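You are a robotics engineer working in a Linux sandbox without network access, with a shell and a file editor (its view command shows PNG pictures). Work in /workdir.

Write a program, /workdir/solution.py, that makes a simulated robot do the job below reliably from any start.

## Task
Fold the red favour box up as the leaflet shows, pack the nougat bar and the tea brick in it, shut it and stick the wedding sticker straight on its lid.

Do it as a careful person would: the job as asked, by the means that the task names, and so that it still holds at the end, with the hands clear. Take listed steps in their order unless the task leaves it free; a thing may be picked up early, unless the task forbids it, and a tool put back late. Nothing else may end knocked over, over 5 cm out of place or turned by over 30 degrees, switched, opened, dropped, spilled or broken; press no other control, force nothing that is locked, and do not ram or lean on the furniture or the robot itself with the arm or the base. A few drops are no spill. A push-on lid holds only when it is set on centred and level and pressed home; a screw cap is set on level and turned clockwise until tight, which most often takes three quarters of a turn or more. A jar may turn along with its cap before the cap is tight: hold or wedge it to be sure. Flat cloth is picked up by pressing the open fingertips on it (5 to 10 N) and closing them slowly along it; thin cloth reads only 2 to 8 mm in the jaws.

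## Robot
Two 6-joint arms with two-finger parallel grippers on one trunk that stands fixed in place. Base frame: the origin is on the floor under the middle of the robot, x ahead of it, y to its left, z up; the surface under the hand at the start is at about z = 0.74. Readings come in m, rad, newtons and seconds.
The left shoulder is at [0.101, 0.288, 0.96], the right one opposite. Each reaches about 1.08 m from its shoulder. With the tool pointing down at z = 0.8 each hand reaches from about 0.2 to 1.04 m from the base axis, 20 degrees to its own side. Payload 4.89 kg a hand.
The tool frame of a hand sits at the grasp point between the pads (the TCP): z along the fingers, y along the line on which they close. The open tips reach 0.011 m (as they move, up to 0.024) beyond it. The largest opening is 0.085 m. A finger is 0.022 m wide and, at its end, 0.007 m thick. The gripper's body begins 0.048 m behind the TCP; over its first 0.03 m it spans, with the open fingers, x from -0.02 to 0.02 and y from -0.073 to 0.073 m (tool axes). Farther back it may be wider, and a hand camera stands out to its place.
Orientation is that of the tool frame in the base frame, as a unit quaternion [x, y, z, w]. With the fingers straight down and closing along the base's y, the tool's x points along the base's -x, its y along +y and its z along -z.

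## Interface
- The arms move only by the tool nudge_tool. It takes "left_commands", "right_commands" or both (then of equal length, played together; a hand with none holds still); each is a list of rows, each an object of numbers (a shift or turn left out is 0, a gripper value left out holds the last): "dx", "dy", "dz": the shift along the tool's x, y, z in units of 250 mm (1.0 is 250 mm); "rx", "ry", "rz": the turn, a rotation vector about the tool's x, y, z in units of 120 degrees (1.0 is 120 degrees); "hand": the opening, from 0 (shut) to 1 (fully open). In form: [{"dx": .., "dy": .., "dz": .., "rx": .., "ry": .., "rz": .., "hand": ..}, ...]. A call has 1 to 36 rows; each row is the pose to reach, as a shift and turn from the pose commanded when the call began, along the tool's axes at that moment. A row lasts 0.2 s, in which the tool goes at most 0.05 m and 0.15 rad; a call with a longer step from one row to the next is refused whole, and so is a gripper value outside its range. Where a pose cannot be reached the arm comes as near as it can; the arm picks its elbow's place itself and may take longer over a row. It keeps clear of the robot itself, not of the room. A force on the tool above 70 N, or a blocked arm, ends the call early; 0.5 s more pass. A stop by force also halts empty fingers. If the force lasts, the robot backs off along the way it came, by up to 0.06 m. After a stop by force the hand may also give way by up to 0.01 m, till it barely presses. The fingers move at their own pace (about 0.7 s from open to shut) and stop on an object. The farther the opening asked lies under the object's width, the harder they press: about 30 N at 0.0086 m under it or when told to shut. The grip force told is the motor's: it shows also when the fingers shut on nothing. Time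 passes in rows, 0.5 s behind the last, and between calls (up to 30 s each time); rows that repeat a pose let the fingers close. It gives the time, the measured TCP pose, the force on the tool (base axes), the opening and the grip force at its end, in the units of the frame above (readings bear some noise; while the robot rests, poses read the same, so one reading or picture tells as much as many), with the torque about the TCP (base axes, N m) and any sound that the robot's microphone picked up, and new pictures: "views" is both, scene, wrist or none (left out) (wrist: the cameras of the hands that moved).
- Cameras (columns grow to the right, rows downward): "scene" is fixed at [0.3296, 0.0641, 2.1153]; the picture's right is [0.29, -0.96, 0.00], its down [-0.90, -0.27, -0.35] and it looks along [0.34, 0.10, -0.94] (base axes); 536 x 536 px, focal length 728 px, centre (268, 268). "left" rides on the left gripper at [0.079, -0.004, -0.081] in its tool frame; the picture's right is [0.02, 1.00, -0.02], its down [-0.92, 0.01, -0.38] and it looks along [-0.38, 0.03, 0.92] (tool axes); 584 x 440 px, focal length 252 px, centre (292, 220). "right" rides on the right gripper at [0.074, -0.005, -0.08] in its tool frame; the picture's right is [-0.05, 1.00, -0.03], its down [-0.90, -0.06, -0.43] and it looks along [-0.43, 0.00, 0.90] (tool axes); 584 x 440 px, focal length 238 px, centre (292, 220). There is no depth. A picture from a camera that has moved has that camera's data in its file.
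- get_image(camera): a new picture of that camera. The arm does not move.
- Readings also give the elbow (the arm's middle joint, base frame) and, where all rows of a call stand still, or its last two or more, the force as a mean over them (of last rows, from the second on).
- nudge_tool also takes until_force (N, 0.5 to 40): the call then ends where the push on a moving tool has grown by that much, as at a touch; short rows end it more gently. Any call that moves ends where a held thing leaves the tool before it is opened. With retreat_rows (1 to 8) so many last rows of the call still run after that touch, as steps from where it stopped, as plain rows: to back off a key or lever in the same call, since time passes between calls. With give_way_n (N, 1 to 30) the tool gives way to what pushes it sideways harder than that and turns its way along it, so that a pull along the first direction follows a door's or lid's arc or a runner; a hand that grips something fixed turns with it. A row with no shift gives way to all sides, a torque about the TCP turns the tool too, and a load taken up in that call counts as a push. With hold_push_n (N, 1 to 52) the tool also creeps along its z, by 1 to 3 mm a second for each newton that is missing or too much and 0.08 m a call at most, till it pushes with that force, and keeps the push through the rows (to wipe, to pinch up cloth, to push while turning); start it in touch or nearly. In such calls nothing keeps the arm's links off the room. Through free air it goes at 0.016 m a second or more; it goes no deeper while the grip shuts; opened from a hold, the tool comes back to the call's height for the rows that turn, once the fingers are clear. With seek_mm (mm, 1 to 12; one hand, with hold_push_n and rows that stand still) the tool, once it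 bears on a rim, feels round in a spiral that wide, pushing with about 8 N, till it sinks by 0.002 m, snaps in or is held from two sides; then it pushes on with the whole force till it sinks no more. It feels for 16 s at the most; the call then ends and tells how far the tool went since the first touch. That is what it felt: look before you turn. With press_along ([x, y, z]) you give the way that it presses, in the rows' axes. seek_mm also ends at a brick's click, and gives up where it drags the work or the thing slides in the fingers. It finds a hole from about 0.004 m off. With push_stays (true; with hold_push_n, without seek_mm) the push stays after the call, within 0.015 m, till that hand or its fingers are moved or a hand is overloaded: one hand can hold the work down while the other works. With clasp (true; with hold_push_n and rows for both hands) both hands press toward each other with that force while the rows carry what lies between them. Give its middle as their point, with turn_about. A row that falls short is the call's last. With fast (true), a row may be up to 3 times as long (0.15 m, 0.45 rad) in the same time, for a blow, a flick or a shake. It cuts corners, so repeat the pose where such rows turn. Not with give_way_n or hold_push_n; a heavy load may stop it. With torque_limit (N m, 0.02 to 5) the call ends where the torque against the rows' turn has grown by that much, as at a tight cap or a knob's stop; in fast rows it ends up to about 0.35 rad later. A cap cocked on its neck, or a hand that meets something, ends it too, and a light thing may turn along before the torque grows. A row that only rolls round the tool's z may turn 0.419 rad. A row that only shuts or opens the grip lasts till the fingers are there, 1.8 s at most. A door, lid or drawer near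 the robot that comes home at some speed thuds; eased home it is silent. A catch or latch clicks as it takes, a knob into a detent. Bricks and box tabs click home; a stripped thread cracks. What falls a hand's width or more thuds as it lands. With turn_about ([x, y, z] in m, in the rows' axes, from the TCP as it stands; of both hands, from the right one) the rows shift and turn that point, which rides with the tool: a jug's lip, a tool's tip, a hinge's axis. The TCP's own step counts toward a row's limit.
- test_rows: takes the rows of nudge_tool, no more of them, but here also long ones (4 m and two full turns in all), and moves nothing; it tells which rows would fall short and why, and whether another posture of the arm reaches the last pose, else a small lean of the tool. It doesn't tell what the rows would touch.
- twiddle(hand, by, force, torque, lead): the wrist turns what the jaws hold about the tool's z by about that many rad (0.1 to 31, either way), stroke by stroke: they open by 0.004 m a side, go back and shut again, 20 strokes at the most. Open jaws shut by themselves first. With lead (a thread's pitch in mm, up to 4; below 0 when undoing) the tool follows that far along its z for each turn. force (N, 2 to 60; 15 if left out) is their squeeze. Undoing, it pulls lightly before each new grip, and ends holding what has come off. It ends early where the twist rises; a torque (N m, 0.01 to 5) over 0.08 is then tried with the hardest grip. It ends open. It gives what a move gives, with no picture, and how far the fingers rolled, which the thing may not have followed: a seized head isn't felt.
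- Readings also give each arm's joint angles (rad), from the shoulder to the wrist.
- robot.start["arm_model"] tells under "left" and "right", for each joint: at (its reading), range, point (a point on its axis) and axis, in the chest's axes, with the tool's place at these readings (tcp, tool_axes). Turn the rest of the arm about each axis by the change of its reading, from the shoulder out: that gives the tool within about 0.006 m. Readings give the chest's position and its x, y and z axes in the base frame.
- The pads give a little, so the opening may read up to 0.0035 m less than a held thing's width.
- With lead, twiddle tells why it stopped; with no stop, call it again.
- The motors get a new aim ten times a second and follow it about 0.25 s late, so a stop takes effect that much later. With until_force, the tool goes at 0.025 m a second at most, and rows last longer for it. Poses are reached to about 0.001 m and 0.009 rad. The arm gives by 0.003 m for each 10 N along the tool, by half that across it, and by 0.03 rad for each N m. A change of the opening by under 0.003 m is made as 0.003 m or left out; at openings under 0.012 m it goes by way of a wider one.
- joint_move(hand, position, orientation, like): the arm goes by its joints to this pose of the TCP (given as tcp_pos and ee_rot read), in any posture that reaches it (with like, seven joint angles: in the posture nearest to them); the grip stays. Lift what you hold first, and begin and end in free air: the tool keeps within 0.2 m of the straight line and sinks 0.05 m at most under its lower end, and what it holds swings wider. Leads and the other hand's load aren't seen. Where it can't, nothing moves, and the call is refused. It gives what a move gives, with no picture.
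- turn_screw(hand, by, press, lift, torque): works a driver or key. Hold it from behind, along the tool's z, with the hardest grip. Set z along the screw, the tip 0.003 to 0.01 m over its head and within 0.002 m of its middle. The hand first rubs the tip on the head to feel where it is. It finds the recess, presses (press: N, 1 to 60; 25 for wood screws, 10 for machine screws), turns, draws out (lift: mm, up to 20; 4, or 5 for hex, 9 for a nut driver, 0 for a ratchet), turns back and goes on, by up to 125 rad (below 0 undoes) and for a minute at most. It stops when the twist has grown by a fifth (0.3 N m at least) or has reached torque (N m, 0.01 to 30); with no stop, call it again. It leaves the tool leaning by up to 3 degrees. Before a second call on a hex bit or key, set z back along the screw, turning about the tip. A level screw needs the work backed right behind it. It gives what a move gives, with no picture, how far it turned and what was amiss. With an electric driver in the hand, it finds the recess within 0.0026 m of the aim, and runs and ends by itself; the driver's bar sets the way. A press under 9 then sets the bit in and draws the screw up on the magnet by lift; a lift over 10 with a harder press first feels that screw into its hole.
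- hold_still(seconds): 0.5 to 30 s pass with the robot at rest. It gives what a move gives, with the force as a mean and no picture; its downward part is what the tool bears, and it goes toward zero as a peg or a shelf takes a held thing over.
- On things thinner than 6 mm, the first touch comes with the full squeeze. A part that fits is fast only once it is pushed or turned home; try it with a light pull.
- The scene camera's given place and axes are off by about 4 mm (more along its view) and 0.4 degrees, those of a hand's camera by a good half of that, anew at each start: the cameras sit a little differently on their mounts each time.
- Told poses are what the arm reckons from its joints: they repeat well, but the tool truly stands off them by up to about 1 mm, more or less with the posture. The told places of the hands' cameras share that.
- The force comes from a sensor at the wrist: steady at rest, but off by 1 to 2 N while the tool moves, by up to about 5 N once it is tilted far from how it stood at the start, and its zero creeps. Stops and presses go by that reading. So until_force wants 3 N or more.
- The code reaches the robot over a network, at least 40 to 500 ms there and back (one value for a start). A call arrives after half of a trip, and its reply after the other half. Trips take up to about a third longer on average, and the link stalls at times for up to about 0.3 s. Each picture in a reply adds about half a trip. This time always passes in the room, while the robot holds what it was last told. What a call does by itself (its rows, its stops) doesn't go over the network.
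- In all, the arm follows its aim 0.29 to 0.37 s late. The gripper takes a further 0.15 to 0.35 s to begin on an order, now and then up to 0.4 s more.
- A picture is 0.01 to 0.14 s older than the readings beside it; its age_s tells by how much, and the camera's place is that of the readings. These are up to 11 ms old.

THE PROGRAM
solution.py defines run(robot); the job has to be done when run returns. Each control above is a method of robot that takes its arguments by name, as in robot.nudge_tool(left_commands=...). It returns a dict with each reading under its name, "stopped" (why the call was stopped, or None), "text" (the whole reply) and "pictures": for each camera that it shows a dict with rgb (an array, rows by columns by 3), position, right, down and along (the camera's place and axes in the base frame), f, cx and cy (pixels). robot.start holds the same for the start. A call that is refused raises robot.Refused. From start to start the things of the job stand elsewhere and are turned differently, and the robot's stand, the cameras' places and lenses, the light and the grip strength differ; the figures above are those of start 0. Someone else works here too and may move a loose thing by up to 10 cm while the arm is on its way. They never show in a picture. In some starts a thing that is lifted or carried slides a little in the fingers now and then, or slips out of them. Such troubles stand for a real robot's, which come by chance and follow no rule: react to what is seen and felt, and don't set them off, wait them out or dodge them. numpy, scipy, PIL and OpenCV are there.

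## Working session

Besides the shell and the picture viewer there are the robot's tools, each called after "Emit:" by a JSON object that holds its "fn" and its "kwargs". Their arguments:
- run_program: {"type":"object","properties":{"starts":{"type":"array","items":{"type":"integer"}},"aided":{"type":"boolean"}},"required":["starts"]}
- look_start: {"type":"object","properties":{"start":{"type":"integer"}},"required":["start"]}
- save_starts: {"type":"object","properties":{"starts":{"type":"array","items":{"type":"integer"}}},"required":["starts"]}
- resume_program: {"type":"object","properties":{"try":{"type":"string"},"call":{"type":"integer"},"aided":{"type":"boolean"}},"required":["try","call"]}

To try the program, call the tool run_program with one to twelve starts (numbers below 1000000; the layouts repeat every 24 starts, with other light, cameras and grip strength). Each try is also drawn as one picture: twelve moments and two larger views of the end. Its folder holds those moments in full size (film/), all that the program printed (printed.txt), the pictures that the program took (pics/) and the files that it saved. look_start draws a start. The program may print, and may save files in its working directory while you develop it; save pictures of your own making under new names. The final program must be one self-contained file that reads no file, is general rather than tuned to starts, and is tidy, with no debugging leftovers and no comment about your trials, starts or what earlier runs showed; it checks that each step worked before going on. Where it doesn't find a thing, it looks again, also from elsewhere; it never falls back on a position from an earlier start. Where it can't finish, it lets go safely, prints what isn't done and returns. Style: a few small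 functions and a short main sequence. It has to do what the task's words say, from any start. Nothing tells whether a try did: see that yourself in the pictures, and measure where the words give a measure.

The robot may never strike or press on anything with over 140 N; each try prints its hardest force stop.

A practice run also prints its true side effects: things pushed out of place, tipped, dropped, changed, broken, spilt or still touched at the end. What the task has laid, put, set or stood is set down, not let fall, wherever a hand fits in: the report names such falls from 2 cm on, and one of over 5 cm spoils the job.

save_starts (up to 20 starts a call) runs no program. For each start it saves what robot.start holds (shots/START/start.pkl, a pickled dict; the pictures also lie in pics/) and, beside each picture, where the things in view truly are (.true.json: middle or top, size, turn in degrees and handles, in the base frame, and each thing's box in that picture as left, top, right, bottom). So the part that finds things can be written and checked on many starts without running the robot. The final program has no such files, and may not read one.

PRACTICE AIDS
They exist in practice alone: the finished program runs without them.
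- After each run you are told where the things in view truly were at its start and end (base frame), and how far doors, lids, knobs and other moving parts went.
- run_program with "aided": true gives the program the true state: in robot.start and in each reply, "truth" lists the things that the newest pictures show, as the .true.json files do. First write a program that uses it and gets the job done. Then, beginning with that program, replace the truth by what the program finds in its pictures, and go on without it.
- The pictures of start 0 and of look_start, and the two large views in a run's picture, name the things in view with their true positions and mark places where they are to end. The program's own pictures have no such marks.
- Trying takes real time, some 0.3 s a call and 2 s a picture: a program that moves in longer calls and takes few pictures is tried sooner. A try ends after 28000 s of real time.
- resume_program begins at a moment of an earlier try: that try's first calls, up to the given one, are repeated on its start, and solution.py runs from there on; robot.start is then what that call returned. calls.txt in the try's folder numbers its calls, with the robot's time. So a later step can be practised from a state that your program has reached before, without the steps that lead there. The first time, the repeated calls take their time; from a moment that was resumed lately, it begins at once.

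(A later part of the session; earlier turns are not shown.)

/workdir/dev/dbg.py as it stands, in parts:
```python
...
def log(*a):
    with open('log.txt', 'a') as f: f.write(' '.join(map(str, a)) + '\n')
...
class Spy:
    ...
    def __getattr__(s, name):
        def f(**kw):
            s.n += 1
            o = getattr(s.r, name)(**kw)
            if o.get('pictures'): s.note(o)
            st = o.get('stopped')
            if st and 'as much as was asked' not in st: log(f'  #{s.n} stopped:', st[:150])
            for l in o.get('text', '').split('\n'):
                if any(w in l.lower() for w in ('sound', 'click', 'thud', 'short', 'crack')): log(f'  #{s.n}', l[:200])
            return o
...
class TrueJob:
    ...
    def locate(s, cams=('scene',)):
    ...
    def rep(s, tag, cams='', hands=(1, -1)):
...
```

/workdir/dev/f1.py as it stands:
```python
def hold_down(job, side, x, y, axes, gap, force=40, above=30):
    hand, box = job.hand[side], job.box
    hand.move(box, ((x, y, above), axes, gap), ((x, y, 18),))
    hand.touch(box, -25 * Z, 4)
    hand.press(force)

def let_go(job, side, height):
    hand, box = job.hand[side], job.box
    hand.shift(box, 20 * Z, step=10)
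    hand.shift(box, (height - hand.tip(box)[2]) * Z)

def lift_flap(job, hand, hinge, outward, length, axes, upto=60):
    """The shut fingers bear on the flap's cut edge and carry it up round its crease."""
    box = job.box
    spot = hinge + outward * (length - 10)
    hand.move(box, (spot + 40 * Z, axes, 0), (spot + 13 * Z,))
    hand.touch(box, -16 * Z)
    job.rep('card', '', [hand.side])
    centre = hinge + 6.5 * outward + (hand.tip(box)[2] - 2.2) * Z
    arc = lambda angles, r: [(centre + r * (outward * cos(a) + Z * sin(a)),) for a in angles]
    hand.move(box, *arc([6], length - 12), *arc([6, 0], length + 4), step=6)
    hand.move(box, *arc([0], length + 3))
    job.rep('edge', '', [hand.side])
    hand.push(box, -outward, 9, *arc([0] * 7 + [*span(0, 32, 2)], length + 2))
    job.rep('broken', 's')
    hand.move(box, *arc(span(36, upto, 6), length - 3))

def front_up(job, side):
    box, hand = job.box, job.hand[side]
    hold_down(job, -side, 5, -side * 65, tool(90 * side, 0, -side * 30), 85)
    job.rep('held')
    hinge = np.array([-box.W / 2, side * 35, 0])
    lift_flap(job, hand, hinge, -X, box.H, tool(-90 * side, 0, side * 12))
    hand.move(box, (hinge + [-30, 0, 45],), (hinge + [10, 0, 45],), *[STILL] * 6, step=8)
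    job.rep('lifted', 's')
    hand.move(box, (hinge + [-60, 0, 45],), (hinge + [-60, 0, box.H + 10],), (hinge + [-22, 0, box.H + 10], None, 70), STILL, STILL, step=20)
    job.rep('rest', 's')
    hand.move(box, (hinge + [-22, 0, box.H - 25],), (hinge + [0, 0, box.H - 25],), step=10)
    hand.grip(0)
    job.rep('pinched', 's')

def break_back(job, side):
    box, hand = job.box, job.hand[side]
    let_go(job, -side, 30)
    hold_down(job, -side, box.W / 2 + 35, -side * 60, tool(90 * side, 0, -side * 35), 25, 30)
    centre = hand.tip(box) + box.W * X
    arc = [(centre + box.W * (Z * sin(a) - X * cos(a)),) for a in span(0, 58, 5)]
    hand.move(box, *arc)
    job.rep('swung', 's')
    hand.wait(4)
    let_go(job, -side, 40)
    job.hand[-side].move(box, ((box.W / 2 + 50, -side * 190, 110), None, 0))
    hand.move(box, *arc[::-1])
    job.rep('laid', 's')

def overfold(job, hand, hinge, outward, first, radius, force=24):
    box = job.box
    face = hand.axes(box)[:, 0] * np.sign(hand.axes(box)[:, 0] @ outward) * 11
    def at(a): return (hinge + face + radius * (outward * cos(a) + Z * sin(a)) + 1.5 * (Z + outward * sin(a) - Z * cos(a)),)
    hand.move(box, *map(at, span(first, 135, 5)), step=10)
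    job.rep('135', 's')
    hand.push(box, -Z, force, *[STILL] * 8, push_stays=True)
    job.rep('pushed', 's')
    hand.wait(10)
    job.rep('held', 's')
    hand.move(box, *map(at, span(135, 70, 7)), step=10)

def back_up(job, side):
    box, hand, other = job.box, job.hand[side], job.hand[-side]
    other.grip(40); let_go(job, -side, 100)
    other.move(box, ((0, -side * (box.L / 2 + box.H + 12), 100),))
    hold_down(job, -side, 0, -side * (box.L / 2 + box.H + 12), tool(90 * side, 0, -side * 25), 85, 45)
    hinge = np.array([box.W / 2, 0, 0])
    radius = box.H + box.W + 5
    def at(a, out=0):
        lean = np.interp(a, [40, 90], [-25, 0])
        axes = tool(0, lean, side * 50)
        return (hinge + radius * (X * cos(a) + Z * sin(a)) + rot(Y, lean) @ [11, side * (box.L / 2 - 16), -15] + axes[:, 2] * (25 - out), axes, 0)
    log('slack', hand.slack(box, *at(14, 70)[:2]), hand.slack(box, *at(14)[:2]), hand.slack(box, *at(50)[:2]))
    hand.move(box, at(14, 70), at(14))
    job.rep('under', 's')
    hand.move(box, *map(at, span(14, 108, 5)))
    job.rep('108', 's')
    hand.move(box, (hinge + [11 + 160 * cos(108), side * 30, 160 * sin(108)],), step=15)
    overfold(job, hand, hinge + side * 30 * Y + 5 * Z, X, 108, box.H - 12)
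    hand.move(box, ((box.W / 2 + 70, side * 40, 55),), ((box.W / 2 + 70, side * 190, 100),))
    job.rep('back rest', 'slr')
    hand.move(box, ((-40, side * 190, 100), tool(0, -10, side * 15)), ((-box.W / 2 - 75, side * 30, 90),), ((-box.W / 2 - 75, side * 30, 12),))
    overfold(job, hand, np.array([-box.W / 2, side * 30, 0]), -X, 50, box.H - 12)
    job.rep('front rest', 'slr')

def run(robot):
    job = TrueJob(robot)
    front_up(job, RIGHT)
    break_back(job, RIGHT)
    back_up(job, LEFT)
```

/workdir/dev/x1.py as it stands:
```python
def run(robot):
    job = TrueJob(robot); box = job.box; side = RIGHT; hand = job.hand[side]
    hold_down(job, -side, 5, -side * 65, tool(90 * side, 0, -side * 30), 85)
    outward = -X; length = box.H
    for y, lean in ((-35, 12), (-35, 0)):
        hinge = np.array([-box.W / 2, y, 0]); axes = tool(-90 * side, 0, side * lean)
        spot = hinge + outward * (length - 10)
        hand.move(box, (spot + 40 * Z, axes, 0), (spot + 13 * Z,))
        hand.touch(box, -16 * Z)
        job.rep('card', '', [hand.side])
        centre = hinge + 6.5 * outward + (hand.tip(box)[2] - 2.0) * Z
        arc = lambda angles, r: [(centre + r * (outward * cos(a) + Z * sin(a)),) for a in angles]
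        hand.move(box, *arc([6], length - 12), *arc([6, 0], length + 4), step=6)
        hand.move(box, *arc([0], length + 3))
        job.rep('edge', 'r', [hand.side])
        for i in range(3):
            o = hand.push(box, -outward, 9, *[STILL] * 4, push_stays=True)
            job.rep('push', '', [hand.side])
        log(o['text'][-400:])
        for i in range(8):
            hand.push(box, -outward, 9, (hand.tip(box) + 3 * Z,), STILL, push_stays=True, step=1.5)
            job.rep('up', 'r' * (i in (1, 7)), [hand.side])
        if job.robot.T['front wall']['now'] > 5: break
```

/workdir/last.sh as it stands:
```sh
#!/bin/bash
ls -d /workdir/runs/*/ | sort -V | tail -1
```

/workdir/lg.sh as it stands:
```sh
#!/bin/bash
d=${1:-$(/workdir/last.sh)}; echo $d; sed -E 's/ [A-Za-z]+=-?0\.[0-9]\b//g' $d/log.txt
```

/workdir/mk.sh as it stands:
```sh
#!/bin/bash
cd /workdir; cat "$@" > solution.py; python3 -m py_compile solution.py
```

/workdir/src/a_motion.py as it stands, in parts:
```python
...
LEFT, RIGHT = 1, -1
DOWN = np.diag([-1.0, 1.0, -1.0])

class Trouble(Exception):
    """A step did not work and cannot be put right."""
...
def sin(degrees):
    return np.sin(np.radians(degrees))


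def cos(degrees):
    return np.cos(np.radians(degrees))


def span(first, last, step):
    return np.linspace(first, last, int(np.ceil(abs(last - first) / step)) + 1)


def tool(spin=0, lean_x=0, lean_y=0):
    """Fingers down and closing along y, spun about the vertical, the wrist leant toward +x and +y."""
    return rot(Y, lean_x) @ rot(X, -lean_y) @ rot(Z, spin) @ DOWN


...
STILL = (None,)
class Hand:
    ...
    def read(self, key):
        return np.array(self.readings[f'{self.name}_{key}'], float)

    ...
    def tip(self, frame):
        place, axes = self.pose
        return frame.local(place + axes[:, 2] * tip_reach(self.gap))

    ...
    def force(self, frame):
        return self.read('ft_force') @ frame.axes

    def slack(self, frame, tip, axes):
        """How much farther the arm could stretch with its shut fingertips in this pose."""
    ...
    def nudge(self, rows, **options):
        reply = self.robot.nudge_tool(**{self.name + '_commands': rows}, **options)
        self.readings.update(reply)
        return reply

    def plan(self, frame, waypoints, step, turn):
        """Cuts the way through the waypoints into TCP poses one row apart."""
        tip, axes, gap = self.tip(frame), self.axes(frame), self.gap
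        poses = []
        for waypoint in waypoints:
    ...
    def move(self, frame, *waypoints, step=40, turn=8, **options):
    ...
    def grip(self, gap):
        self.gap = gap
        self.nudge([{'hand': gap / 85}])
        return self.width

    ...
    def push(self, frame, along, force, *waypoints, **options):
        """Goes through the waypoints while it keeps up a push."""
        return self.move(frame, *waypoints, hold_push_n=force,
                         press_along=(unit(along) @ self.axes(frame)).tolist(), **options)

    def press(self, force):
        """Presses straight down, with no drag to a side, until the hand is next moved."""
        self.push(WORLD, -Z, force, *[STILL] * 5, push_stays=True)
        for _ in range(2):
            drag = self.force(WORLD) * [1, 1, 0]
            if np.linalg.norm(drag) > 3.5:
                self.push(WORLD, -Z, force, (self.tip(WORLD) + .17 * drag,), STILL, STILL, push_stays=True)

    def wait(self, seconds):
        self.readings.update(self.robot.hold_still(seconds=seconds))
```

```bash
cd /workdir && ./lg.sh
```

```text
/workdir/runs/018_start22/
LWH 185.0 114.0 63.34824385884742
#7 card r:-110,-35,5.0 f-1,-1,3 g0 
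#10 edge r:-129,-35,2.7 f-1,0,1 g0 box=0,0,0/0/0
#11 push r:-126,-35,2.9 f-9,-2,3 g0 
#12 push r:-126,-35,2.9 f-9,-1,4 g0 
#13 push r:-126,-35,2.9 f-9,-1,4 g0 

right_still pressing with: 9
right_ft_torque: [-0.07, 0.0, -0.13]
right_gripper_width: 0.0
right_grasp_force: 30.1
right_joint angles: [0.346, 0.654, 0.0, 1.778, 2.534, 1.389, -1.019]
right_elbow: [0.301, -0.326, 1.297]
right joints allow a turn about the tool's z of: [4.014, -1.92]
chest position: [-0.0011, -0.0, 0.96]
chest axes: [[1.0, 0.0, 0.0012], [0.0, 1.0, 0.0001], [-0.0012, -0.0001, 1.0]]
#14 up r:-126,-35,5.2 f-8,-0,0 g0 
#16 up r:-125,-36,7.5 f-8,-0,0 g0 F=4 box=1,0,0/0/0
#17 up r:-124,-36,10.8 f-10,-2,-0 g0 
#18 up r:-124,-36,13.6 f-8,-1,-1 g0 
#19 up r:-123,-35,16.1 f-8,0,-1 g0 
#20 up r:-123,-36,18.8 f-7,0,-1 g0 
#21 up r:-119,-35,23.6 f-0,0,1 g0 
#23 up r:-110,-35,26.8 f-1,0,1 g0 box=1,0,0/0/0
#25 card r:-106,-35,3.0 f-0,0,2 g0 
#28 edge r:-130,-35,1.2 f-1,-0,1 g0 box=1,0,0/0/0
#29 push r:-123,-34,2.5 f-3,1,3 g0 
#30 push r:-117,-35,2.8 f-3,1,3 g0 
#31 push r:-112,-35,2.8 f-2,0,3 g0 

right_still pressing with: 9
right_ft_torque: [0.02, -0.07, 0.0]
right_gripper_width: 0.0
right_grasp_force: 31.5
right_joint angles: [0.408, 0.707, 0.0, 1.616, 2.321, 1.571, -0.967]
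right_elbow: [0.311, -0.3043, 1.283]
right joints allow a turn about the tool's z of: [4.014, -2.094]
chest position: [-0.001, -0.0, 0.96]
chest axes: [[1.0, 0.0, 0.0011], [0.0, 1.0, 0.0001], [-0.0011, -0.0001, 1.0]]
#32 up r:-106,-35,4.1 f-1,0,-0 g0 
#34 up r:-100,-34,7.1 f-0,-0,0 g0 box=1,0,0/0/0
#35 up r:-89,-35,10.3 f-1,1,0 g0 
#36 up r:-80,-35,13.0 f-1,0,-0 g0 
#37 up r:-71,-35,16.0 f-0,0,0 g0 
#38 up r:-59,-34,19.2 f-0,0,0 g0 
#39 up r:-50,-34,22.2 f-2,0,-0 g0 
#41 up r:-45,-35,25.1 f-2,-1,0 g0 box=1,0,0/0/0
```

```bash
cd /workdir && python3 - <<'EOF'
s=open('dev/x1.py').read()
s=s.replace("((-35, 12), (-35, 0))","((-35, 0), (-35, 12))").replace("tool(-90 * side, 0, side * lean)","tool(0, 0, side * lean)").replace("6.5 * outward","11 * outward").replace("-outward, 9,","-outward, 12,").replace("        log(o['text'][-400:])\n","").replace("range(3)","range(2)").replace("range(8)","range(10)").replace("(1, 7)","(1, 5, 9)")
open('dev/x1.py','w').write(s)
EOF
./mk.sh src/a_motion.py dev/dbg.py dev/f1.py dev/x1.py
```

```text
(no output)
```

Emit:
{"fn": "run_program", "kwargs": {"starts": [7], "aided": true}}

```text
start 7: the program ran to its end; ended at 58 s after 45 calls; force stops 0; side effects: fav box is still touched; picture: runs/019_start7/film.png
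truly, at the start (base frame, m): red favour box middle [0.735, -0.068, 0.747], turned -97.0 degrees; nougat bar middle [0.741, 0.25, 0.756], turned -3.0 degrees; red favour box inside top [0.739, -0.068, 0.749], turned -97.0 degrees; tea brick middle [0.901, 0.233, 0.756], turned 99.0 degrees; wedding sticker middle [0.998, -0.313, 0.82], turned -71.0 degrees; red favour box left inner wall middle [0.76, 0.134, 0.747], turned to 0.0 degrees (shut 90.0, open 0.0); red favour box right inner wall middle [0.709, -0.269, 0.747], turned to 0.0 degrees (shut 90.0, open 0.0); red favour box left front ear middle [0.659, 0.062, 0.747], turned to -0.0 degrees (shut 90.0, open 0.0); red favour box left wall top middle [0.755, 0.098, 0.747], turned to 0.0 degrees (shut 90.0, open 0.0); red favour box right wall top middle [0.714, -0.233, 0.747], turned to 0.0 degrees (shut 90.0, open 0.0); red favour box right front ear middle [0.629, -0.174, 0.747], turned to -0.0 degrees (shut 90.0, open 0.0); red favour box left outer wall middle [0.751, 0.061, 0.747], turned to -0.0 degrees (shut 90.0, open 0.0); red favour box right outer wall middle [0.718, -0.196, 0.747], turned to -0.0 degrees (shut 90.0, open 0.0); red favour box right back ear middle [0.81, -0.197, 0.747], turned to 0.0 degrees (shut 90.0, open 0.0); red favour box left back ear middle [0.84, 0.039, 0.747], turned to 0.0 degrees (shut 90.0, open 0.0); red favour box front wall middle [0.643, -0.056, 0.747], turned to 0.0 degrees (shut 90.0, open 0.0)
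truly, at the end (base frame, m): red favour box middle [0.739, -0.067, 0.747], turned -96.0 degrees; nougat bar middle [0.741, 0.25, 0.756], turned -3.0 degrees; red favour box inside top [0.743, -0.068, 0.749], turned -96.0 degrees; tea brick middle [0.901, 0.233, 0.756], turned 99.0 degrees; wedding sticker middle [0.998, -0.313, 0.82], turned -71.0 degrees; red favour box left outer wall middle [0.752, 0.062, 0.747], turned to 0.0 degrees (shut 90.0, open 0.0); red favour box front wall middle [0.647, -0.058, 0.747], turned to 0.1 degrees (shut 90.0, open 0.0); red favour box right front ear middle [0.636, -0.176, 0.747], turned to 0.0 degrees (shut 90.0, open 0.0); red favour box left wall top middle [0.756, 0.098, 0.747], turned to -0.0 degrees (shut 90.0, open 0.0); red favour box left back ear middle [0.842, 0.041, 0.747], turned to 0.0 degrees (shut 90.0, open 0.0); red favour box left front ear middle [0.66, 0.06, 0.747], turned to 0.0 degrees (shut 90.0, open 0.0); red favour box back wall middle [0.831, -0.077, 0.747], turned to 0.0 degrees (shut 90.0, open 0.0); red favour box left inner wall middle [0.759, 0.134, 0.747], turned to -0.0 degrees (shut 90.0, open 0.0); red favour box right outer wall middle [0.726, -0.196, 0.747], turned to 0.0 degrees (shut 90.0, open 0.0); red favour box right wall top middle [0.722, -0.233, 0.747], turned to -0.0 degrees (shut 90.0, open 0.0); red favour box left lid wing middle [0.933, 0.023, 0.747], turned to 0.0 degrees (shut 90.0, open 0.0)
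truly, parts that move: red favour box left inner wall turns from 90 (shut) to 0 (open) degrees: 0 at the start, 0 to 0 on the way, -0 at the end; red favour box right inner wall turns from 90 (shut) to 0 (open) degrees: 0 at the start, 0 to 0 on the way, 0 at the end; red favour box left front ear turns from 90 (shut) to 0 (open) degrees: -0 at the start, -0 to -0 on the way, 0 at the end; red favour box left wall top turns from 90 (shut) to 0 (open) degrees: 0 at the start, 0 to 0 on the way, -0 at the end; red favour box right wall top turns from 90 (shut) to 0 (open) degrees: 0 at the start, 0 to 0 on the way, -0 at the end; red favour box right front ear turns from 90 (shut) to 0 (open) degrees: -0 at the start, -0 to -0 on the way, 0 at the end; red favour box left outer wall turns from 90 (shut) to 0 (open) degrees: -0 at the start, -0 to -0 on the way, 0 at the end; red favour box right outer wall turns from 90 (shut) to 0 (open) degrees: -0 at the start, -0 to -0 on the way, 0 at the end
```

```bash
cd /workdir && ./lg.sh
```

```text
/workdir/runs/019_start7/
LWH 192.0 118.0 66.5469452439511
#7 card r:-114,-35,2.7 f-1,-0,2 g0 
#10 edge r:-140,-35,0.9 f-0,0,1 g0 box=0,0,0/0/0
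#11 push r:-136,-36,0.6 f-9,-2,2 g0 
#12 push r:-135,-36,0.6 f-11,-2,2 g0 
#13 up r:-135,-36,1.7 f-12,-4,0 g0 
#15 up r:-135,-36,4.3 f-11,-4,0 g0 F=3 box=2,1,0/1/0
#16 up r:-134,-36,7.1 f-11,-4,-1 g0 
#17 up r:-134,-36,10.0 f-11,-4,-1 g0 
#18 up r:-133,-36,13.8 f-11,-4,-1 g0 
#20 up r:-132,-36,16.4 f-11,-4,-2 g0 F=14 box=2,1,0/1/0
#21 up r:-128,-35,21.2 f-0,0,0 g0 
#22 up r:-117,-35,24.7 f-0,-1,-0 g0 
#23 up r:-106,-36,27.7 f-0,-1,1 g0 
#25 up r:-95,-35,30.2 f0,-0,0 g0 box=2,1,0/1/0
#27 card r:-113,-35,3.5 f1,0,3 g0 
#30 edge r:-140,-35,1.2 f1,-1,2 g0 box=2,1,0/1/0
#31 push r:-133,-35,1.1 f-11,-2,2 g0 
#32 push r:-133,-35,1.1 f-12,-3,2 g0 
#33 up r:-133,-35,2.7 f-11,-3,-0 g0 
#35 up r:-133,-35,5.8 f-11,-3,-1 g0 F=4 box=4,1,0/1/0
#36 up r:-132,-35,8.2 f-10,-3,-0 g0 
#37 up r:-132,-35,11.3 f-10,-3,-1 g0 
#38 up r:-131,-35,14.1 f-9,-2,-0 g0 
#40 up r:-125,-35,18.9 f1,-1,1 g0 box=4,1,0/1/0
#41 up r:-113,-35,22.2 f0,-1,-0 g0 
#42 up r:-102,-36,25.0 f-0,-1,0 g0 
#43 up r:-90,-35,27.7 f-0,-1,1 g0 
#45 up r:-79,-35,31.0 f0,-0,1 g0 box=4,1,0/1/0
```

```bash
cd /workdir && python3 - <<'EOF'
s=open('dev/f1.py').read()
s=s.replace("6.5 * outward + (hand.tip(box)[2] - 2.2)","11 * outward + (hand.tip(box)[2] - 2.1)")
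s=s.replace('''    hand.push(box, -outward, 9, *arc([0] * 7 + [*span(0, 32, 2)], length + 2))
''','''    hand.push(box, -outward, 20, *[STILL] * 8, push_stays=True)
    job.rep('pre', '', [hand.side])
    centre = hand.tip(box) - length * outward
    for a in (8, 12, 14, 16, 18, 20, 24):
        hand.push(box, -outward, 20 if a < 19 else 10, (hand.tip(box) * [1, 1, 0] + arc([a], length)[0][0] * Z,), STILL, step=2, push_stays=True)
        job.rep(f'a{a}', '', [hand.side])
    hand.move(box, *arc([32], length - 2))
''')
s=s.replace("hold_down(job, -side, 5, -side * 65, tool(90 * side, 0, -side * 30), 85)","hold_down(job, -side, box.W / 2 - 37, side * 15, tool(90 * side, 0, -side * 35), 50, 52)")
s=s.replace("hinge = np.array([-box.W / 2, side * 35, 0])","hinge = np.array([-box.W / 2, side * 26, 0])")
s=s.replace("lift_flap(job, hand, hinge, -X, box.H, tool(-90 * side, 0, side * 12))","lift_flap(job, hand, hinge, -X, box.H, tool())")
s=s.replace("(hinge + [-30, 0, 45],), (hinge + [10, 0, 45],)","(hinge + [-30, 0, 45], tool(0, 0, side * 15)), (hinge + [-5, 0, 45],)")
s=s.replace("(hinge + [-22, 0, box.H + 10], None, 70)","(hinge + [-22, 0, box.H + 10], tool(-90 * side, 0, side * 15), 70)")
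s=s.replace("    back_up(job, LEFT)\n","")
open('dev/f1.py','w').write(s)
EOF
./mk.sh src/a_motion.py dev/dbg.py dev/f1.py
```

```text
(no output)
```

Emit:
{"fn": "run_program", "kwargs": {"starts": [7], "aided": true}}

```text
start 7: the program ran to its end; ended at 76 s after 42 calls; force stops 0; side effects: none; picture: runs/020_start7/film.png
truly, at the start (base frame, m): red favour box middle [0.735, -0.068, 0.747], turned -97.0 degrees; nougat bar middle [0.741, 0.25, 0.756], turned -3.0 degrees; red favour box inside top [0.739, -0.068, 0.749], turned -97.0 degrees; tea brick middle [0.901, 0.233, 0.756], turned 99.0 degrees; wedding sticker middle [0.998, -0.313, 0.82], turned -71.0 degrees; red favour box left inner wall middle [0.76, 0.134, 0.747], turned to 0.0 degrees (shut 90.0, open 0.0); red favour box right inner wall middle [0.709, -0.269, 0.747], turned to 0.0 degrees (shut 90.0, open 0.0); red favour box left front ear middle [0.659, 0.062, 0.747], turned to -0.0 degrees (shut 90.0, open 0.0); red favour box left wall top middle [0.755, 0.098, 0.747], turned to 0.0 degrees (shut 90.0, open 0.0); red favour box right wall top middle [0.714, -0.233, 0.747], turned to 0.0 degrees (shut 90.0, open 0.0); red favour box right front ear middle [0.629, -0.174, 0.747], turned to -0.0 degrees (shut 90.0, open 0.0); red favour box left outer wall middle [0.751, 0.061, 0.747], turned to -0.0 degrees (shut 90.0, open 0.0); red favour box right outer wall middle [0.718, -0.196, 0.747], turned to -0.0 degrees (shut 90.0, open 0.0); red favour box right back ear middle [0.81, -0.197, 0.747], turned to 0.0 degrees (shut 90.0, open 0.0); red favour box left back ear middle [0.84, 0.039, 0.747], turned to 0.0 degrees (shut 90.0, open 0.0); red favour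 box front wall middle [0.643, -0.056, 0.747], turned to 0.0 degrees (shut 90.0, open 0.0)
truly, at the end (base frame, m): red favour box middle [0.737, -0.067, 0.747], turned -97.0 degrees; nougat bar middle [0.741, 0.25, 0.756], turned -3.0 degrees; red favour box inside top [0.742, -0.068, 0.749], turned -97.0 degrees; tea brick middle [0.901, 0.233, 0.756], turned 99.0 degrees; wedding sticker middle [0.998, -0.313, 0.82], turned -71.0 degrees; red favour box front wall middle [0.646, -0.057, 0.75], turned to 4.2 degrees (shut 90.0, open 0.0); red favour box right front ear middle [0.633, -0.175, 0.75], turned to 0.0 degrees (shut 90.0, open 0.0); red favour box right outer wall middle [0.723, -0.196, 0.747], turned to 0.0 degrees (shut 90.0, open 0.0); red favour box left back ear middle [0.842, 0.04, 0.747], turned to 0.2 degrees (shut 90.0, open 0.0); red favour box right wall top middle [0.718, -0.233, 0.747], turned to -0.0 degrees (shut 90.0, open 0.0); red favour box left front ear middle [0.66, 0.061, 0.75], turned to 0.1 degrees (shut 90.0, open 0.0); red favour box back wall middle [0.83, -0.078, 0.747], turned to -0.0 degrees (shut 90.0, open 0.0); red favour box left inner wall middle [0.76, 0.134, 0.748], turned to 0.0 degrees (shut 90.0, open 0.0); red favour box left wall top middle [0.756, 0.098, 0.747], turned to 0.0 degrees (shut 90.0, open 0.0); red favour box left lid wing middle [0.933, 0.021, 0.747], turned to 0.0 degrees (shut 90.0, open 0.0); red favour box left outer wall middle [0.752, 0.062, 0.747], turned to 0.2 degrees (shut 90.0, open 0.0)
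truly, parts that move: red favour box left inner wall turns from 90 (shut) to 0 (open) degrees: 0 at the start, 0 to 0 on the way, 0 at the end; red favour box right inner wall turns from 90 (shut) to 0 (open) degrees: 0 at the start, 0 to 0 on the way, 0 at the end; red favour box left front ear turns from 90 (shut) to 0 (open) degrees: -0 at the start, -0 to 0.1 on the way, 0.1 at the end; red favour box left wall top turns from 90 (shut) to 0 (open) degrees: 0 at the start, 0 to 0 on the way, 0 at the end; red favour box right wall top turns from 90 (shut) to 0 (open) degrees: 0 at the start, 0 to 0 on the way, -0 at the end; red favour box right front ear turns from 90 (shut) to 0 (open) degrees: -0 at the start, -0 to -0 on the way, 0 at the end; red favour box left outer wall turns from 90 (shut) to 0 (open) degrees: -0 at the start, -0 to 0.4 on the way, 0.2 at the end; red favour box right outer wall turns from 90 (shut) to 0 (open) degrees: -0 at the start, -0 to 0.1 on the way, 0 at the end
```

```bash
cd /workdir && ./lg.sh
```

```text
/workdir/runs/020_start7/
LWH 192.0 118.0 66.5469452439511
#5 held l:23,-15,7.9 f-5,-1,52 g54 r:-93,-256,255.2 f-0,0,-0 g85 
#7 card r:-115,-27,2.5 f-0,-1,2 g0 
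#9 edge r:-139,-26,0.2 f0,-0,1 g0 
#10 pre r:-134,-25,0.5 f-19,0,5 g0 
#11 a8 r:-133,-25,8.0 f-17,0,-0 g0 
#12 a12 r:-132,-26,14.2 f-18,-1,1 g0 
#13 a14 r:-128,-26,16.8 f-14,-1,-0 g0 
#14 a16 r:-127,-26,19.0 f-18,-0,0 g0 
#15 a18 r:-127,-26,22.0 f-18,0,2 g0 
#16 a20 r:-126,-26,22.3 f-11,-0,1 g0 
#17 a24 r:-118,-26,29.1 f-0,-0,0 g0 
#19 broken l:25,-14,6.6 f-0,2,51 g56 r:-121,-26,34.9 f-0,0,0 g0 F=4 box=7,2,0/0/0
#22 lifted l:25,-14,6.6 f-1,2,51 g56 r:-64,-26,45.1 f1,-0,1 g0 F=4 box=7,2,0/0/0
#24 rest l:25,-14,6.6 f-1,2,51 g56 r:-81,-26,76.8 f1,-0,2 g70 F=4 box=7,2,0/0/0
#27 pinched l:25,-14,6.6 f-1,2,51 g56 r:-59,-24,33.4 f1,-1,1 g0 F=4 box=7,2,0/0/0
  #29 stopped: stopped in row 1 (left hand): the held thing left the tool; the commanded pose is now the measured one
#36 swung l:94,60,9.0 f-3,-1,31 g26 r:-3,-24,133.3 f1,-0,1 g0 F=4 box=3,0,0/0/0
  #38 stopped: stopped in row 2 (left hand): the held thing left the tool; the commanded pose is now the measured one
#42 laid l:109,190,110.3 f-1,-1,2 g0 r:-59,-24,34.1 f1,-1,1 g0 F=4 box=2,1,0/0/0
```

```bash
cd /workdir && python3 - <<'EOF'
s=open('dev/f1.py').read()
a=s.index("    hand.push(box, -outward, 20, *[STILL] * 8"); b=s.index("def front_up")
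s=s[:a]+'''    hand.push(box, -outward, 18, *[STILL] * 8, push_stays=True)
    job.rep('pre', '', [hand.side])
    last = 0
    for a in (14, 22, 30, 40, 50, 60, 70):
        centre = hand.tip(box) - length * (outward * cos(last) + Z * sin(last))
        mid = (a + last) / 2
        hand.push(box, -(outward * cos(mid) + Z * sin(mid)), 18, *arc(span(last, a, 2)[1:], length), STILL, push_stays=True)
        f = hand.force(box) - f0
        job.rep(f'a{a} M={-f @ (Z * cos(a) - outward * sin(a)) * length / 1000:.2f}', '', [hand.side]); last = a
    job.rep('broken', 's')

'''+s[b:]
s=s.replace("    job.rep('edge', '', [hand.side])\n","    job.rep('edge', '', [hand.side]); f0 = hand.force(box)\n")
s=s.replace("hand.move(box, (hinge + [-30, 0, 45], tool(0, 0, side * 15)), (hinge + [-5, 0, 45],)","hand.move(box, (hand.tip(box) + [-3, 0, 12],), (hinge + [-85, 0, 75],), (hinge + [-85, 0, 15],), (hinge + [-30, 0, 35], tool(0, 0, side * 15)), (hinge + [-5, 0, 45],)")
s=s.replace("    break_back(job, RIGHT)\n","    job.locate(); break_back(job, RIGHT)\n")
open('dev/f1.py','w').write(s)
EOF
./mk.sh src/a_motion.py dev/dbg.py dev/f1.py
```

```text
(no output)
```

Emit:
{"fn": "run_program", "kwargs": {"starts": [7], "aided": true}}

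```text
start 7: the program ran to its end; ended at 80 s after 41 calls; force stops 0; side effects: fav box front is still touched; picture: runs/021_start7/film.png
truly, at the start (base frame, m): red favour box middle [0.735, -0.068, 0.747], turned -97.0 degrees; nougat bar middle [0.741, 0.25, 0.756], turned -3.0 degrees; red favour box inside top [0.739, -0.068, 0.749], turned -97.0 degrees; tea brick middle [0.901, 0.233, 0.756], turned 99.0 degrees; wedding sticker middle [0.998, -0.313, 0.82], turned -71.0 degrees; red favour box left inner wall middle [0.76, 0.134, 0.747], turned to 0.0 degrees (shut 90.0, open 0.0); red favour box right inner wall middle [0.709, -0.269, 0.747], turned to 0.0 degrees (shut 90.0, open 0.0); red favour box left front ear middle [0.659, 0.062, 0.747], turned to -0.0 degrees (shut 90.0, open 0.0); red favour box left wall top middle [0.755, 0.098, 0.747], turned to 0.0 degrees (shut 90.0, open 0.0); red favour box right wall top middle [0.714, -0.233, 0.747], turned to 0.0 degrees (shut 90.0, open 0.0); red favour box right front ear middle [0.629, -0.174, 0.747], turned to -0.0 degrees (shut 90.0, open 0.0); red favour box left outer wall middle [0.751, 0.061, 0.747], turned to -0.0 degrees (shut 90.0, open 0.0); red favour box right outer wall middle [0.718, -0.196, 0.747], turned to -0.0 degrees (shut 90.0, open 0.0); red favour box right back ear middle [0.81, -0.197, 0.747], turned to 0.0 degrees (shut 90.0, open 0.0); red favour box left back ear middle [0.84, 0.039, 0.747], turned to 0.0 degrees (shut 90.0, open 0.0); red favour box front wall middle [0.643, -0.056, 0.747], turned to 0.0 degrees (shut 90.0, open 0.0)
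truly, at the end (base frame, m): red favour box middle [0.737, -0.067, 0.748], turned -97.0 degrees; nougat bar middle [0.741, 0.25, 0.756], turned -3.0 degrees; red favour box inside top [0.742, -0.067, 0.749], turned -97.0 degrees; tea brick middle [0.901, 0.233, 0.756], turned 99.0 degrees; wedding sticker middle [0.998, -0.313, 0.82], turned -71.0 degrees; red favour box front wall middle [0.678, -0.059, 0.782], turned to 88.0 degrees (shut 90.0, open 0.0); red favour box right front ear middle [0.663, -0.177, 0.78], turned to 0.0 degrees (shut 90.0, open 0.0); red favour box right outer wall middle [0.721, -0.195, 0.748], turned to 0.5 degrees (shut 90.0, open 0.0); red favour box left lid wing middle [0.923, 0.021, 0.799], turned to 0.1 degrees (shut 90.0, open 0.0); red favour box left back ear middle [0.84, 0.04, 0.76], turned to 0.1 degrees (shut 90.0, open 0.0); red favour box left front ear middle [0.693, 0.059, 0.781], turned to 1.1 degrees (shut 90.0, open 0.0); red favour box right wall top middle [0.716, -0.232, 0.748], turned to -0.0 degrees (shut 90.0, open 0.0); red favour box back wall middle [0.827, -0.078, 0.761], turned to 24.9 degrees (shut 90.0, open 0.0); red favour box left inner wall middle [0.763, 0.135, 0.749], turned to -0.0 degrees (shut 90.0, open 0.0); red favour box left wall top middle [0.758, 0.099, 0.749], turned to -0.0 degrees (shut 90.0, open 0.0); red favour box right back ear middle [0.81, -0.195, 0.76], turned to 0.1 degrees (shut 90.0, open 0.0)
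truly, parts that move: red favour box left inner wall turns from 90 (shut) to 0 (open) degrees: 0 at the start, 0 to 0 on the way, -0 at the end; red favour box right inner wall turns from 90 (shut) to 0 (open) degrees: 0 at the start, 0 to 0 on the way, 0 at the end; red favour box left front ear turns from 90 (shut) to 0 (open) degrees: -0 at the start, -0 to 1.1 on the way, 1.1 at the end; red favour box left wall top turns from 90 (shut) to 0 (open) degrees: 0 at the start, 0 to 0 on the way, -0 at the end; red favour box right wall top turns from 90 (shut) to 0 (open) degrees: 0 at the start, 0 to 0 on the way, -0 at the end; red favour box right front ear turns from 90 (shut) to 0 (open) degrees: -0 at the start, -0 to -0 on the way, 0 at the end; red favour box left outer wall turns from 90 (shut) to 0 (open) degrees: -0 at the start, -0 to 2.3 on the way, 0.8 at the end; red favour box right outer wall turns from 90 (shut) to 0 (open) degrees: -0 at the start, -0 to 0.5 on the way, 0.5 at the end
```

```bash
cd /workdir && ./lg.sh
```

```text
/workdir/runs/021_start7/
LWH 192.0 118.0 66.5469452439511
#5 held l:22,-15,8.0 f-4,-2,52 g54 r:-94,-256,255.2 f0,0,0 g85 
#7 card r:-115,-26,2.5 f0,-1,2 g0 
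#9 edge r:-140,-25,0.2 f0,-0,1 g0 
#10 pre r:-134,-25,-0.0 f-16,0,3 g0 
#11 a14 M=0.39 r:-131,-25,14.4 f-17,-0,-1 g0 
#12 a22 M=0.44 r:-128,-25,23.6 f-18,0,2 g0 
#13 a30 M=0.35 r:-123,-25,34.0 f-18,-1,6 g0 
#14 a40 M=0.29 r:-115,-25,45.0 f-16,-1,9 g0 
#15 a50 M=0.27 r:-105,-25,54.5 f-12,-1,10 g0 
#16 a60 M=0.17 r:-93,-25,61.5 f-9,-2,13 g0 
#17 a70 M=0.14 r:-81,-25,65.5 f-7,-1,15 g0 
#18 broken l:24,-15,6.8 f-1,-1,50 g57 r:-81,-25,65.5 f-7,-1,15 g0 F=77 box=5,2,0/0/0
#20 lifted l:25,-15,6.8 f-2,-1,51 g56 r:-64,-27,37.2 f-4,-0,-2 g0 F=94 box=5,2,0/0/0
#22 rest l:25,-15,6.8 f-1,-1,51 g56 r:-79,-26,78.0 f-0,-1,1 g70 F=48 box=5,2,0/0/0
#25 pinched l:25,-15,6.8 f-2,-1,51 g56 r:-56,-24,34.1 f7,-1,0 g3 F=88 box=5,2,0/0/0
  #28 stopped: stopped in row 1 (left hand): the held thing left the tool; the commanded pose is now the measured one
#35 swung l:94,60,9.2 f-3,-2,30 g26 r:-8,-25,134.2 f-1,-1,-2 g3 B=57 F=32 Lo=2 box=24,0,51/0/57
  #37 stopped: stopped in row 2 (left hand): the held thing left the tool; the commanded pose is now the measured one
#41 laid l:109,189,109.6 f-1,-0,2 g0 r:-63,-25,35.7 f1,-1,3 g3 B=25 F=88 box=-3,0,1/0/1
```

```bash
cd /workdir && python3 - <<'EOF'
s=open('dev/f1.py').read()
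a=s.index("    job.rep('pre'"); b=s.index("def front_up")
s=s[:a]+'''    for first, last in ((0, 36), (36, upto)):
        centre = hand.tip(box) - length * (outward * cos(first) + Z * sin(first))
        mid = (first + last) / 2
        hand.push(box, -(outward * cos(mid) + Z * sin(mid)), 18, *arc(span(first, last, 2.5), length), STILL, push_stays=True)
    hand.wait(3)
    job.rep('broken', 's')

'''+s[b:]
s=s.replace("upto=60","upto=72")
a=s.index("    hand.move(box, (hand.tip(box) + [-3, 0, 12],)"); b=s.index("    hand.grip(0)")
s=s[:a]+'''    hand.move(box, (hand.tip(box) + [-3, 0, 20],), (hinge + [-38, 0, box.H + 15], tool(-90 * side, 0, side * 15), 60), STILL)
    job.rep('rest', 's'); job.locate()
    hand.move(box, (hinge + [-38, 0, 22],), (hinge + [-25, 0, 22],), (hinge + [0, 0, box.H - 22],), step=10)
'''+s[b:]
s=s[:s.index("def run(robot)")]+'''def run(robot):
    job = TrueJob(robot); box = job.box
    pusher = max((1, -1), key=lambda d: job.hand[d].slack(box, (245, d * 60, 30), tool(0, -25, d * 50)))
    front_up(job, -pusher)
    job.locate(); break_back(job, -pusher)
    job.locate(); back_up(job, pusher)
'''
open('dev/f1.py','w').write(s)
EOF
./mk.sh src/a_motion.py dev/dbg.py dev/f1.py
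```

```text
(no output)
```

Emit:
{"fn": "run_program", "kwargs": {"starts": [7], "aided": true}}

```text
start 7: the program ran to its end; ended at 135 s after 70 calls; force stops 2, the hardest at 76 N; side effects: fav box left back ear is still touched; fav box left side is still touched; fav box left front ear is still touched; picture: runs/022_start7/film.png
truly, at the start (base frame, m): red favour box middle [0.735, -0.068, 0.747], turned -97.0 degrees; nougat bar middle [0.741, 0.25, 0.756], turned -3.0 degrees; red favour box inside top [0.739, -0.068, 0.749], turned -97.0 degrees; tea brick middle [0.901, 0.233, 0.756], turned 99.0 degrees; wedding sticker middle [0.998, -0.313, 0.82], turned -71.0 degrees; red favour box left inner wall middle [0.76, 0.134, 0.747], turned to 0.0 degrees (shut 90.0, open 0.0); red favour box right inner wall middle [0.709, -0.269, 0.747], turned to 0.0 degrees (shut 90.0, open 0.0); red favour box left front ear middle [0.659, 0.062, 0.747], turned to -0.0 degrees (shut 90.0, open 0.0); red favour box left wall top middle [0.755, 0.098, 0.747], turned to 0.0 degrees (shut 90.0, open 0.0); red favour box right wall top middle [0.714, -0.233, 0.747], turned to 0.0 degrees (shut 90.0, open 0.0); red favour box right front ear middle [0.629, -0.174, 0.747], turned to -0.0 degrees (shut 90.0, open 0.0); red favour box left outer wall middle [0.751, 0.061, 0.747], turned to -0.0 degrees (shut 90.0, open 0.0); red favour box right outer wall middle [0.718, -0.196, 0.747], turned to -0.0 degrees (shut 90.0, open 0.0); red favour box right back ear middle [0.81, -0.197, 0.747], turned to 0.0 degrees (shut 90.0, open 0.0); red favour box left back ear middle [0.84, 0.039, 0.747], turned to 0.0 degrees (shut 90.0, open 0.0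); red favour box front wall middle [0.643, -0.056, 0.747], turned to 0.0 degrees (shut 90.0, open 0.0)
truly, at the end (base frame, m): red favour box middle [0.697, 0.005, 0.747], turned -115.0 degrees; nougat bar middle [0.741, 0.262, 0.756], turned -4.0 degrees; red favour box inside top [0.701, 0.003, 0.749], turned -115.0 degrees; tea brick middle [0.901, 0.233, 0.756], turned 99.0 degrees; wedding sticker middle [1.012, -0.29, 0.82], turned -79.0 degrees; red favour box left outer wall middle [0.751, 0.123, 0.747], turned to -0.0 degrees (shut 90.0, open 0.0); red favour box left wall top middle [0.766, 0.156, 0.747], turned to 0.3 degrees (shut 90.0, open 0.0); red favour box right outer wall middle [0.643, -0.113, 0.747], turned to 0.0 degrees (shut 90.0, open 0.0); red favour box left back ear middle [0.829, 0.075, 0.753], turned to -0.9 degrees (shut 90.0, open 0.0); red favour box left inner wall middle [0.781, 0.189, 0.748], turned to 0.2 degrees (shut 90.0, open 0.0); red favour box right front ear middle [0.574, -0.07, 0.771], turned to 1.0 degrees (shut 90.0, open 0.0); red favour box right wall top middle [0.628, -0.147, 0.747], turned to 0.0 degrees (shut 90.0, open 0.0); red favour box left front ear middle [0.682, 0.123, 0.787], turned to 70.9 degrees (shut 90.0, open 0.0); red favour box right inner wall middle [0.613, -0.18, 0.747], turned to 0.0 degrees (shut 90.0, open 0.0); red favour box right back ear middle [0.73, -0.141, 0.754], turned to 0.2 degrees (shut 90.0, open 0.0); red favour box left lid wing middle [0.85, 0.055, 0.819], turned to -1.2 degrees (shut 90.0, open 0.0)
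truly, parts that move: red favour box left inner wall turns from 90 (shut) to 0 (open) degrees: 0 at the start, 0 to 0.2 on the way, 0.2 at the end; red favour box right inner wall turns from 90 (shut) to 0 (open) degrees: 0 at the start, 0 to 0 on the way, 0 at the end; red favour box left front ear turns from 90 (shut) to 0 (open) degrees: -0 at the start, -0 to 70.9 on the way, 70.9 at the end; red favour box left wall top turns from 90 (shut) to 0 (open) degrees: 0 at the start, -0.1 to 0.3 on the way, 0.3 at the end; red favour box right wall top turns from 90 (shut) to 0 (open) degrees: 0 at the start, 0 to 0 on the way, 0 at the end; red favour box right front ear turns from 90 (shut) to 0 (open) degrees: -0 at the start, -0 to 1.4 on the way, 1 at the end; red favour box left outer wall turns from 90 (shut) to 0 (open) degrees: -0 at the start, -0 to 0.1 on the way, -0 at the end; red favour box right outer wall turns from 90 (shut) to 0 (open) degrees: -0 at the start, -0 to 2.3 on the way, 0 at the end
```

```bash
cd /workdir && ./lg.sh
```

```text
/workdir/runs/022_start7/
LWH 192.0 118.0 66.5469452439511
#4 held l:-125,273,231.9 f-0,-0,0 g85 r:23,16,7.5 f-2,1,51 g55 
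#6 card l:-114,26,3.1 f-1,1,2 g0 
#8 edge l:-139,26,0.9 f-0,0,1 g0 
#13 broken l:-76,25,66.7 f-6,1,17 g0 r:25,14,6.8 f1,-2,52 g56 F=80 box=5,0,0/-1/0
#15 rest l:-97,27,72.9 f-0,-0,1 g61 r:25,15,6.7 f-0,-3,53 g56 F=43 box=5,0,0/-1/0
#19 pinched l:-59,24,40.1 f-2,-2,2 g3 r:20,15,6.7 f-0,-2,53 g56 F=90 box=0,0,0/0/0
  #22 stopped: stopped in row 1 (right hand): the held thing left the tool; the commanded pose is now the measured one
#27 swung l:-2,25,140.0 f-1,1,-4 g3 r:95,-60,8.4 f-1,-3,30 g26 B=57 F=33 Ro=2 box=30,1,50/1/57
  #29 stopped: stopped in row 2 (right hand): the held thing left the tool; the commanded pose is now the measured one
#33 laid l:-58,26,41.4 f0,-0,2 g3 r:109,-190,110.2 f2,-0,1 g0 B=25 F=89 box=2,2,1/1/1
slack 102.26648897676819 67.33545158208642 124.83591088486162
  #44 stopped: stopped in row 12 (right hand): the force on the tool passed its limit at 76 N (the readings are from after the stop); the commanded pose is now the m
#45 under l:3,175,4.6 f-1,-3,9 g86 r:268,-81,60.2 f-3,5,16 g5 F=50 box=32,19,-1/-3/0
  #46 stopped: stopped in row 4 (right hand): the force on the tool passed its limit at 71 N (the readings are from after the stop); the commanded pose is now the me
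#47 108 l:4,175,4.2 f-3,1,6 g86 r:270,-82,61.0 f-4,-3,9 g0 F=50 box=33,20,-1/-4/0
#50 135 l:4,176,5.9 f-2,2,9 g86 r:32,-29,53.0 f5,-0,6 g0 B=8 Lfe=70 box=-52,65,-1/-17/0 lid=119
#52 pushed l:4,176,5.9 f-1,2,9 g86 r:32,-30,31.1 f6,-1,14 g0 Lfe=70 Rw=-2 box=-52,65,-1/-17/0 lid=138
#54 held l:4,176,5.9 f-1,2,8 g86 r:32,-30,28.6 f6,-3,22 g0 Lfe=70 Lw=-8 Rw=-8 box=-52,65,-1/-17/0 lid=141
#59 back rest l:4,176,5.9 f-2,3,9 g86 r:129,-190,100.9 f3,0,2 g0 B=12 F=47 Lfe=71 box=-53,66,-1/-18/0 lid=84
#62 135 l:4,176,5.9 f-2,1,9 g86 r:-33,-30,39.1 f-0,-1,1 g0 B=12 Lfe=71 box=-53,66,-1/-18/0
#64 pushed l:4,176,5.9 f-2,1,9 g86 r:-33,-30,3.6 f1,-2,6 g0 B=12 Lfe=71 box=-53,66,-1/-18/0
#66 held l:4,176,5.9 f-1,2,8 g86 r:-32,-30,2.6 f-5,-6,23 g0 B=12 Lfe=71 box=-53,66,-1/-18/0
#70 front rest l:4,176,5.8 f-2,2,10 g86 r:-89,-29,40.3 f1,-1,1 g0 Lfe=71 box=-53,66,-1/-18/0
```

```bash
cd /workdir && python3 - <<'EOF'
s=open('src/a_motion.py').read()
s=s.replace('''        self.readings.update(reply)
        return reply
''','''        self.readings.update(reply)
        if 'out of reach' in reply['text']:
            raise Trouble(f'the {self.name} hand cannot reach')
        if reply['stopped'] and not any(words in reply['stopped'] for words in (TOUCHED, LOST)):
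            raise Trouble(f"the {self.name} hand was {reply['stopped']}")
        return reply
''').replace('''DOWN = np''','''TOUCHED, LOST = 'as much as was asked', 'left the tool'
DOWN = np''')
open('src/a_motion.py','w').write(s)
s=open('dev/f1.py').read()
a=s.index("def break_back"); b=s.index("def overfold")
s=s[:a]+'''def break_back(job, side):
    box, hand, other = job.box, job.hand[side], job.hand[-side]
    let_go(job, -side, 30)
    x = box.W / 2 + box.H + 28
    other.move(box, ((60, -side * 60, 60), None, 0), ((x, -side * 60, 70), tool(0, -10, -side * 30)), turn=8.5)
    hold_down(job, -side, x, -side * 60, tool(-90 * side, 0, -side * 35), 0, 30)
    centre = hand.tip(box) + box.W * X
    arc = lambda first, last: [(centre + box.W * (Z * sin(a) - X * cos(a)),) for a in span(first, last, 5)]
    hand.move(box, *arc(0, 25))
    job.rep('25', 's')
    hand.move(box, *arc(25, 95))
    job.rep('swung', 's')
    hand.wait(5)
    hand.move(box, *arc(95, 55))
    let_go(job, -side, 40)
    other.move(box, ((x, -side * 110, 95),), ((x - 40, -side * 190, 130),))
    hand.move(box, *arc(55, 0))
    job.rep('laid', 's')

'''+s[b:]
s=s.replace("(box.L / 2 + box.H + 12), tool(90 * side, 0, -side * 25), 85, 45","(box.L / 2 + box.H + 28), tool(90 * side, 0, -side * 6), 75, 48")
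s=s.replace("other.move(box, ((0, -side * (box.L / 2 + box.H + 12), 100),))","other.move(box, ((0, -side * (box.L / 2 + box.H + 28), 100),))")
s=s.replace("at(14, 70)","at(40, 70)").replace("at(14)","at(40)").replace("span(14, 108","span(40, 108").replace("[40, 90], [-25, 0]","[40, 90], [-15, 0]")
s=s.replace("((box.W / 2 + 70, side * 40, 55),), ((box.W / 2 + 70, side * 190, 100),)","((box.W / 2 + 65, side * 30, 70),), ((box.W / 2 + 65, side * 30, 95),), ((box.W / 2 + 65, side * 180, 110),)")
open('dev/f1.py','w').write(s)
s=open('dev/dbg.py').read()
s=s.replace("if st and 'as much as was asked' not in st:","if st and 'as much as was asked' not in st and 'left the tool' not in st:")
open('dev/dbg.py','w').write(s)
EOF
./mk.sh src/a_motion.py dev/dbg.py dev/f1.py
```

```text
(no output)
```

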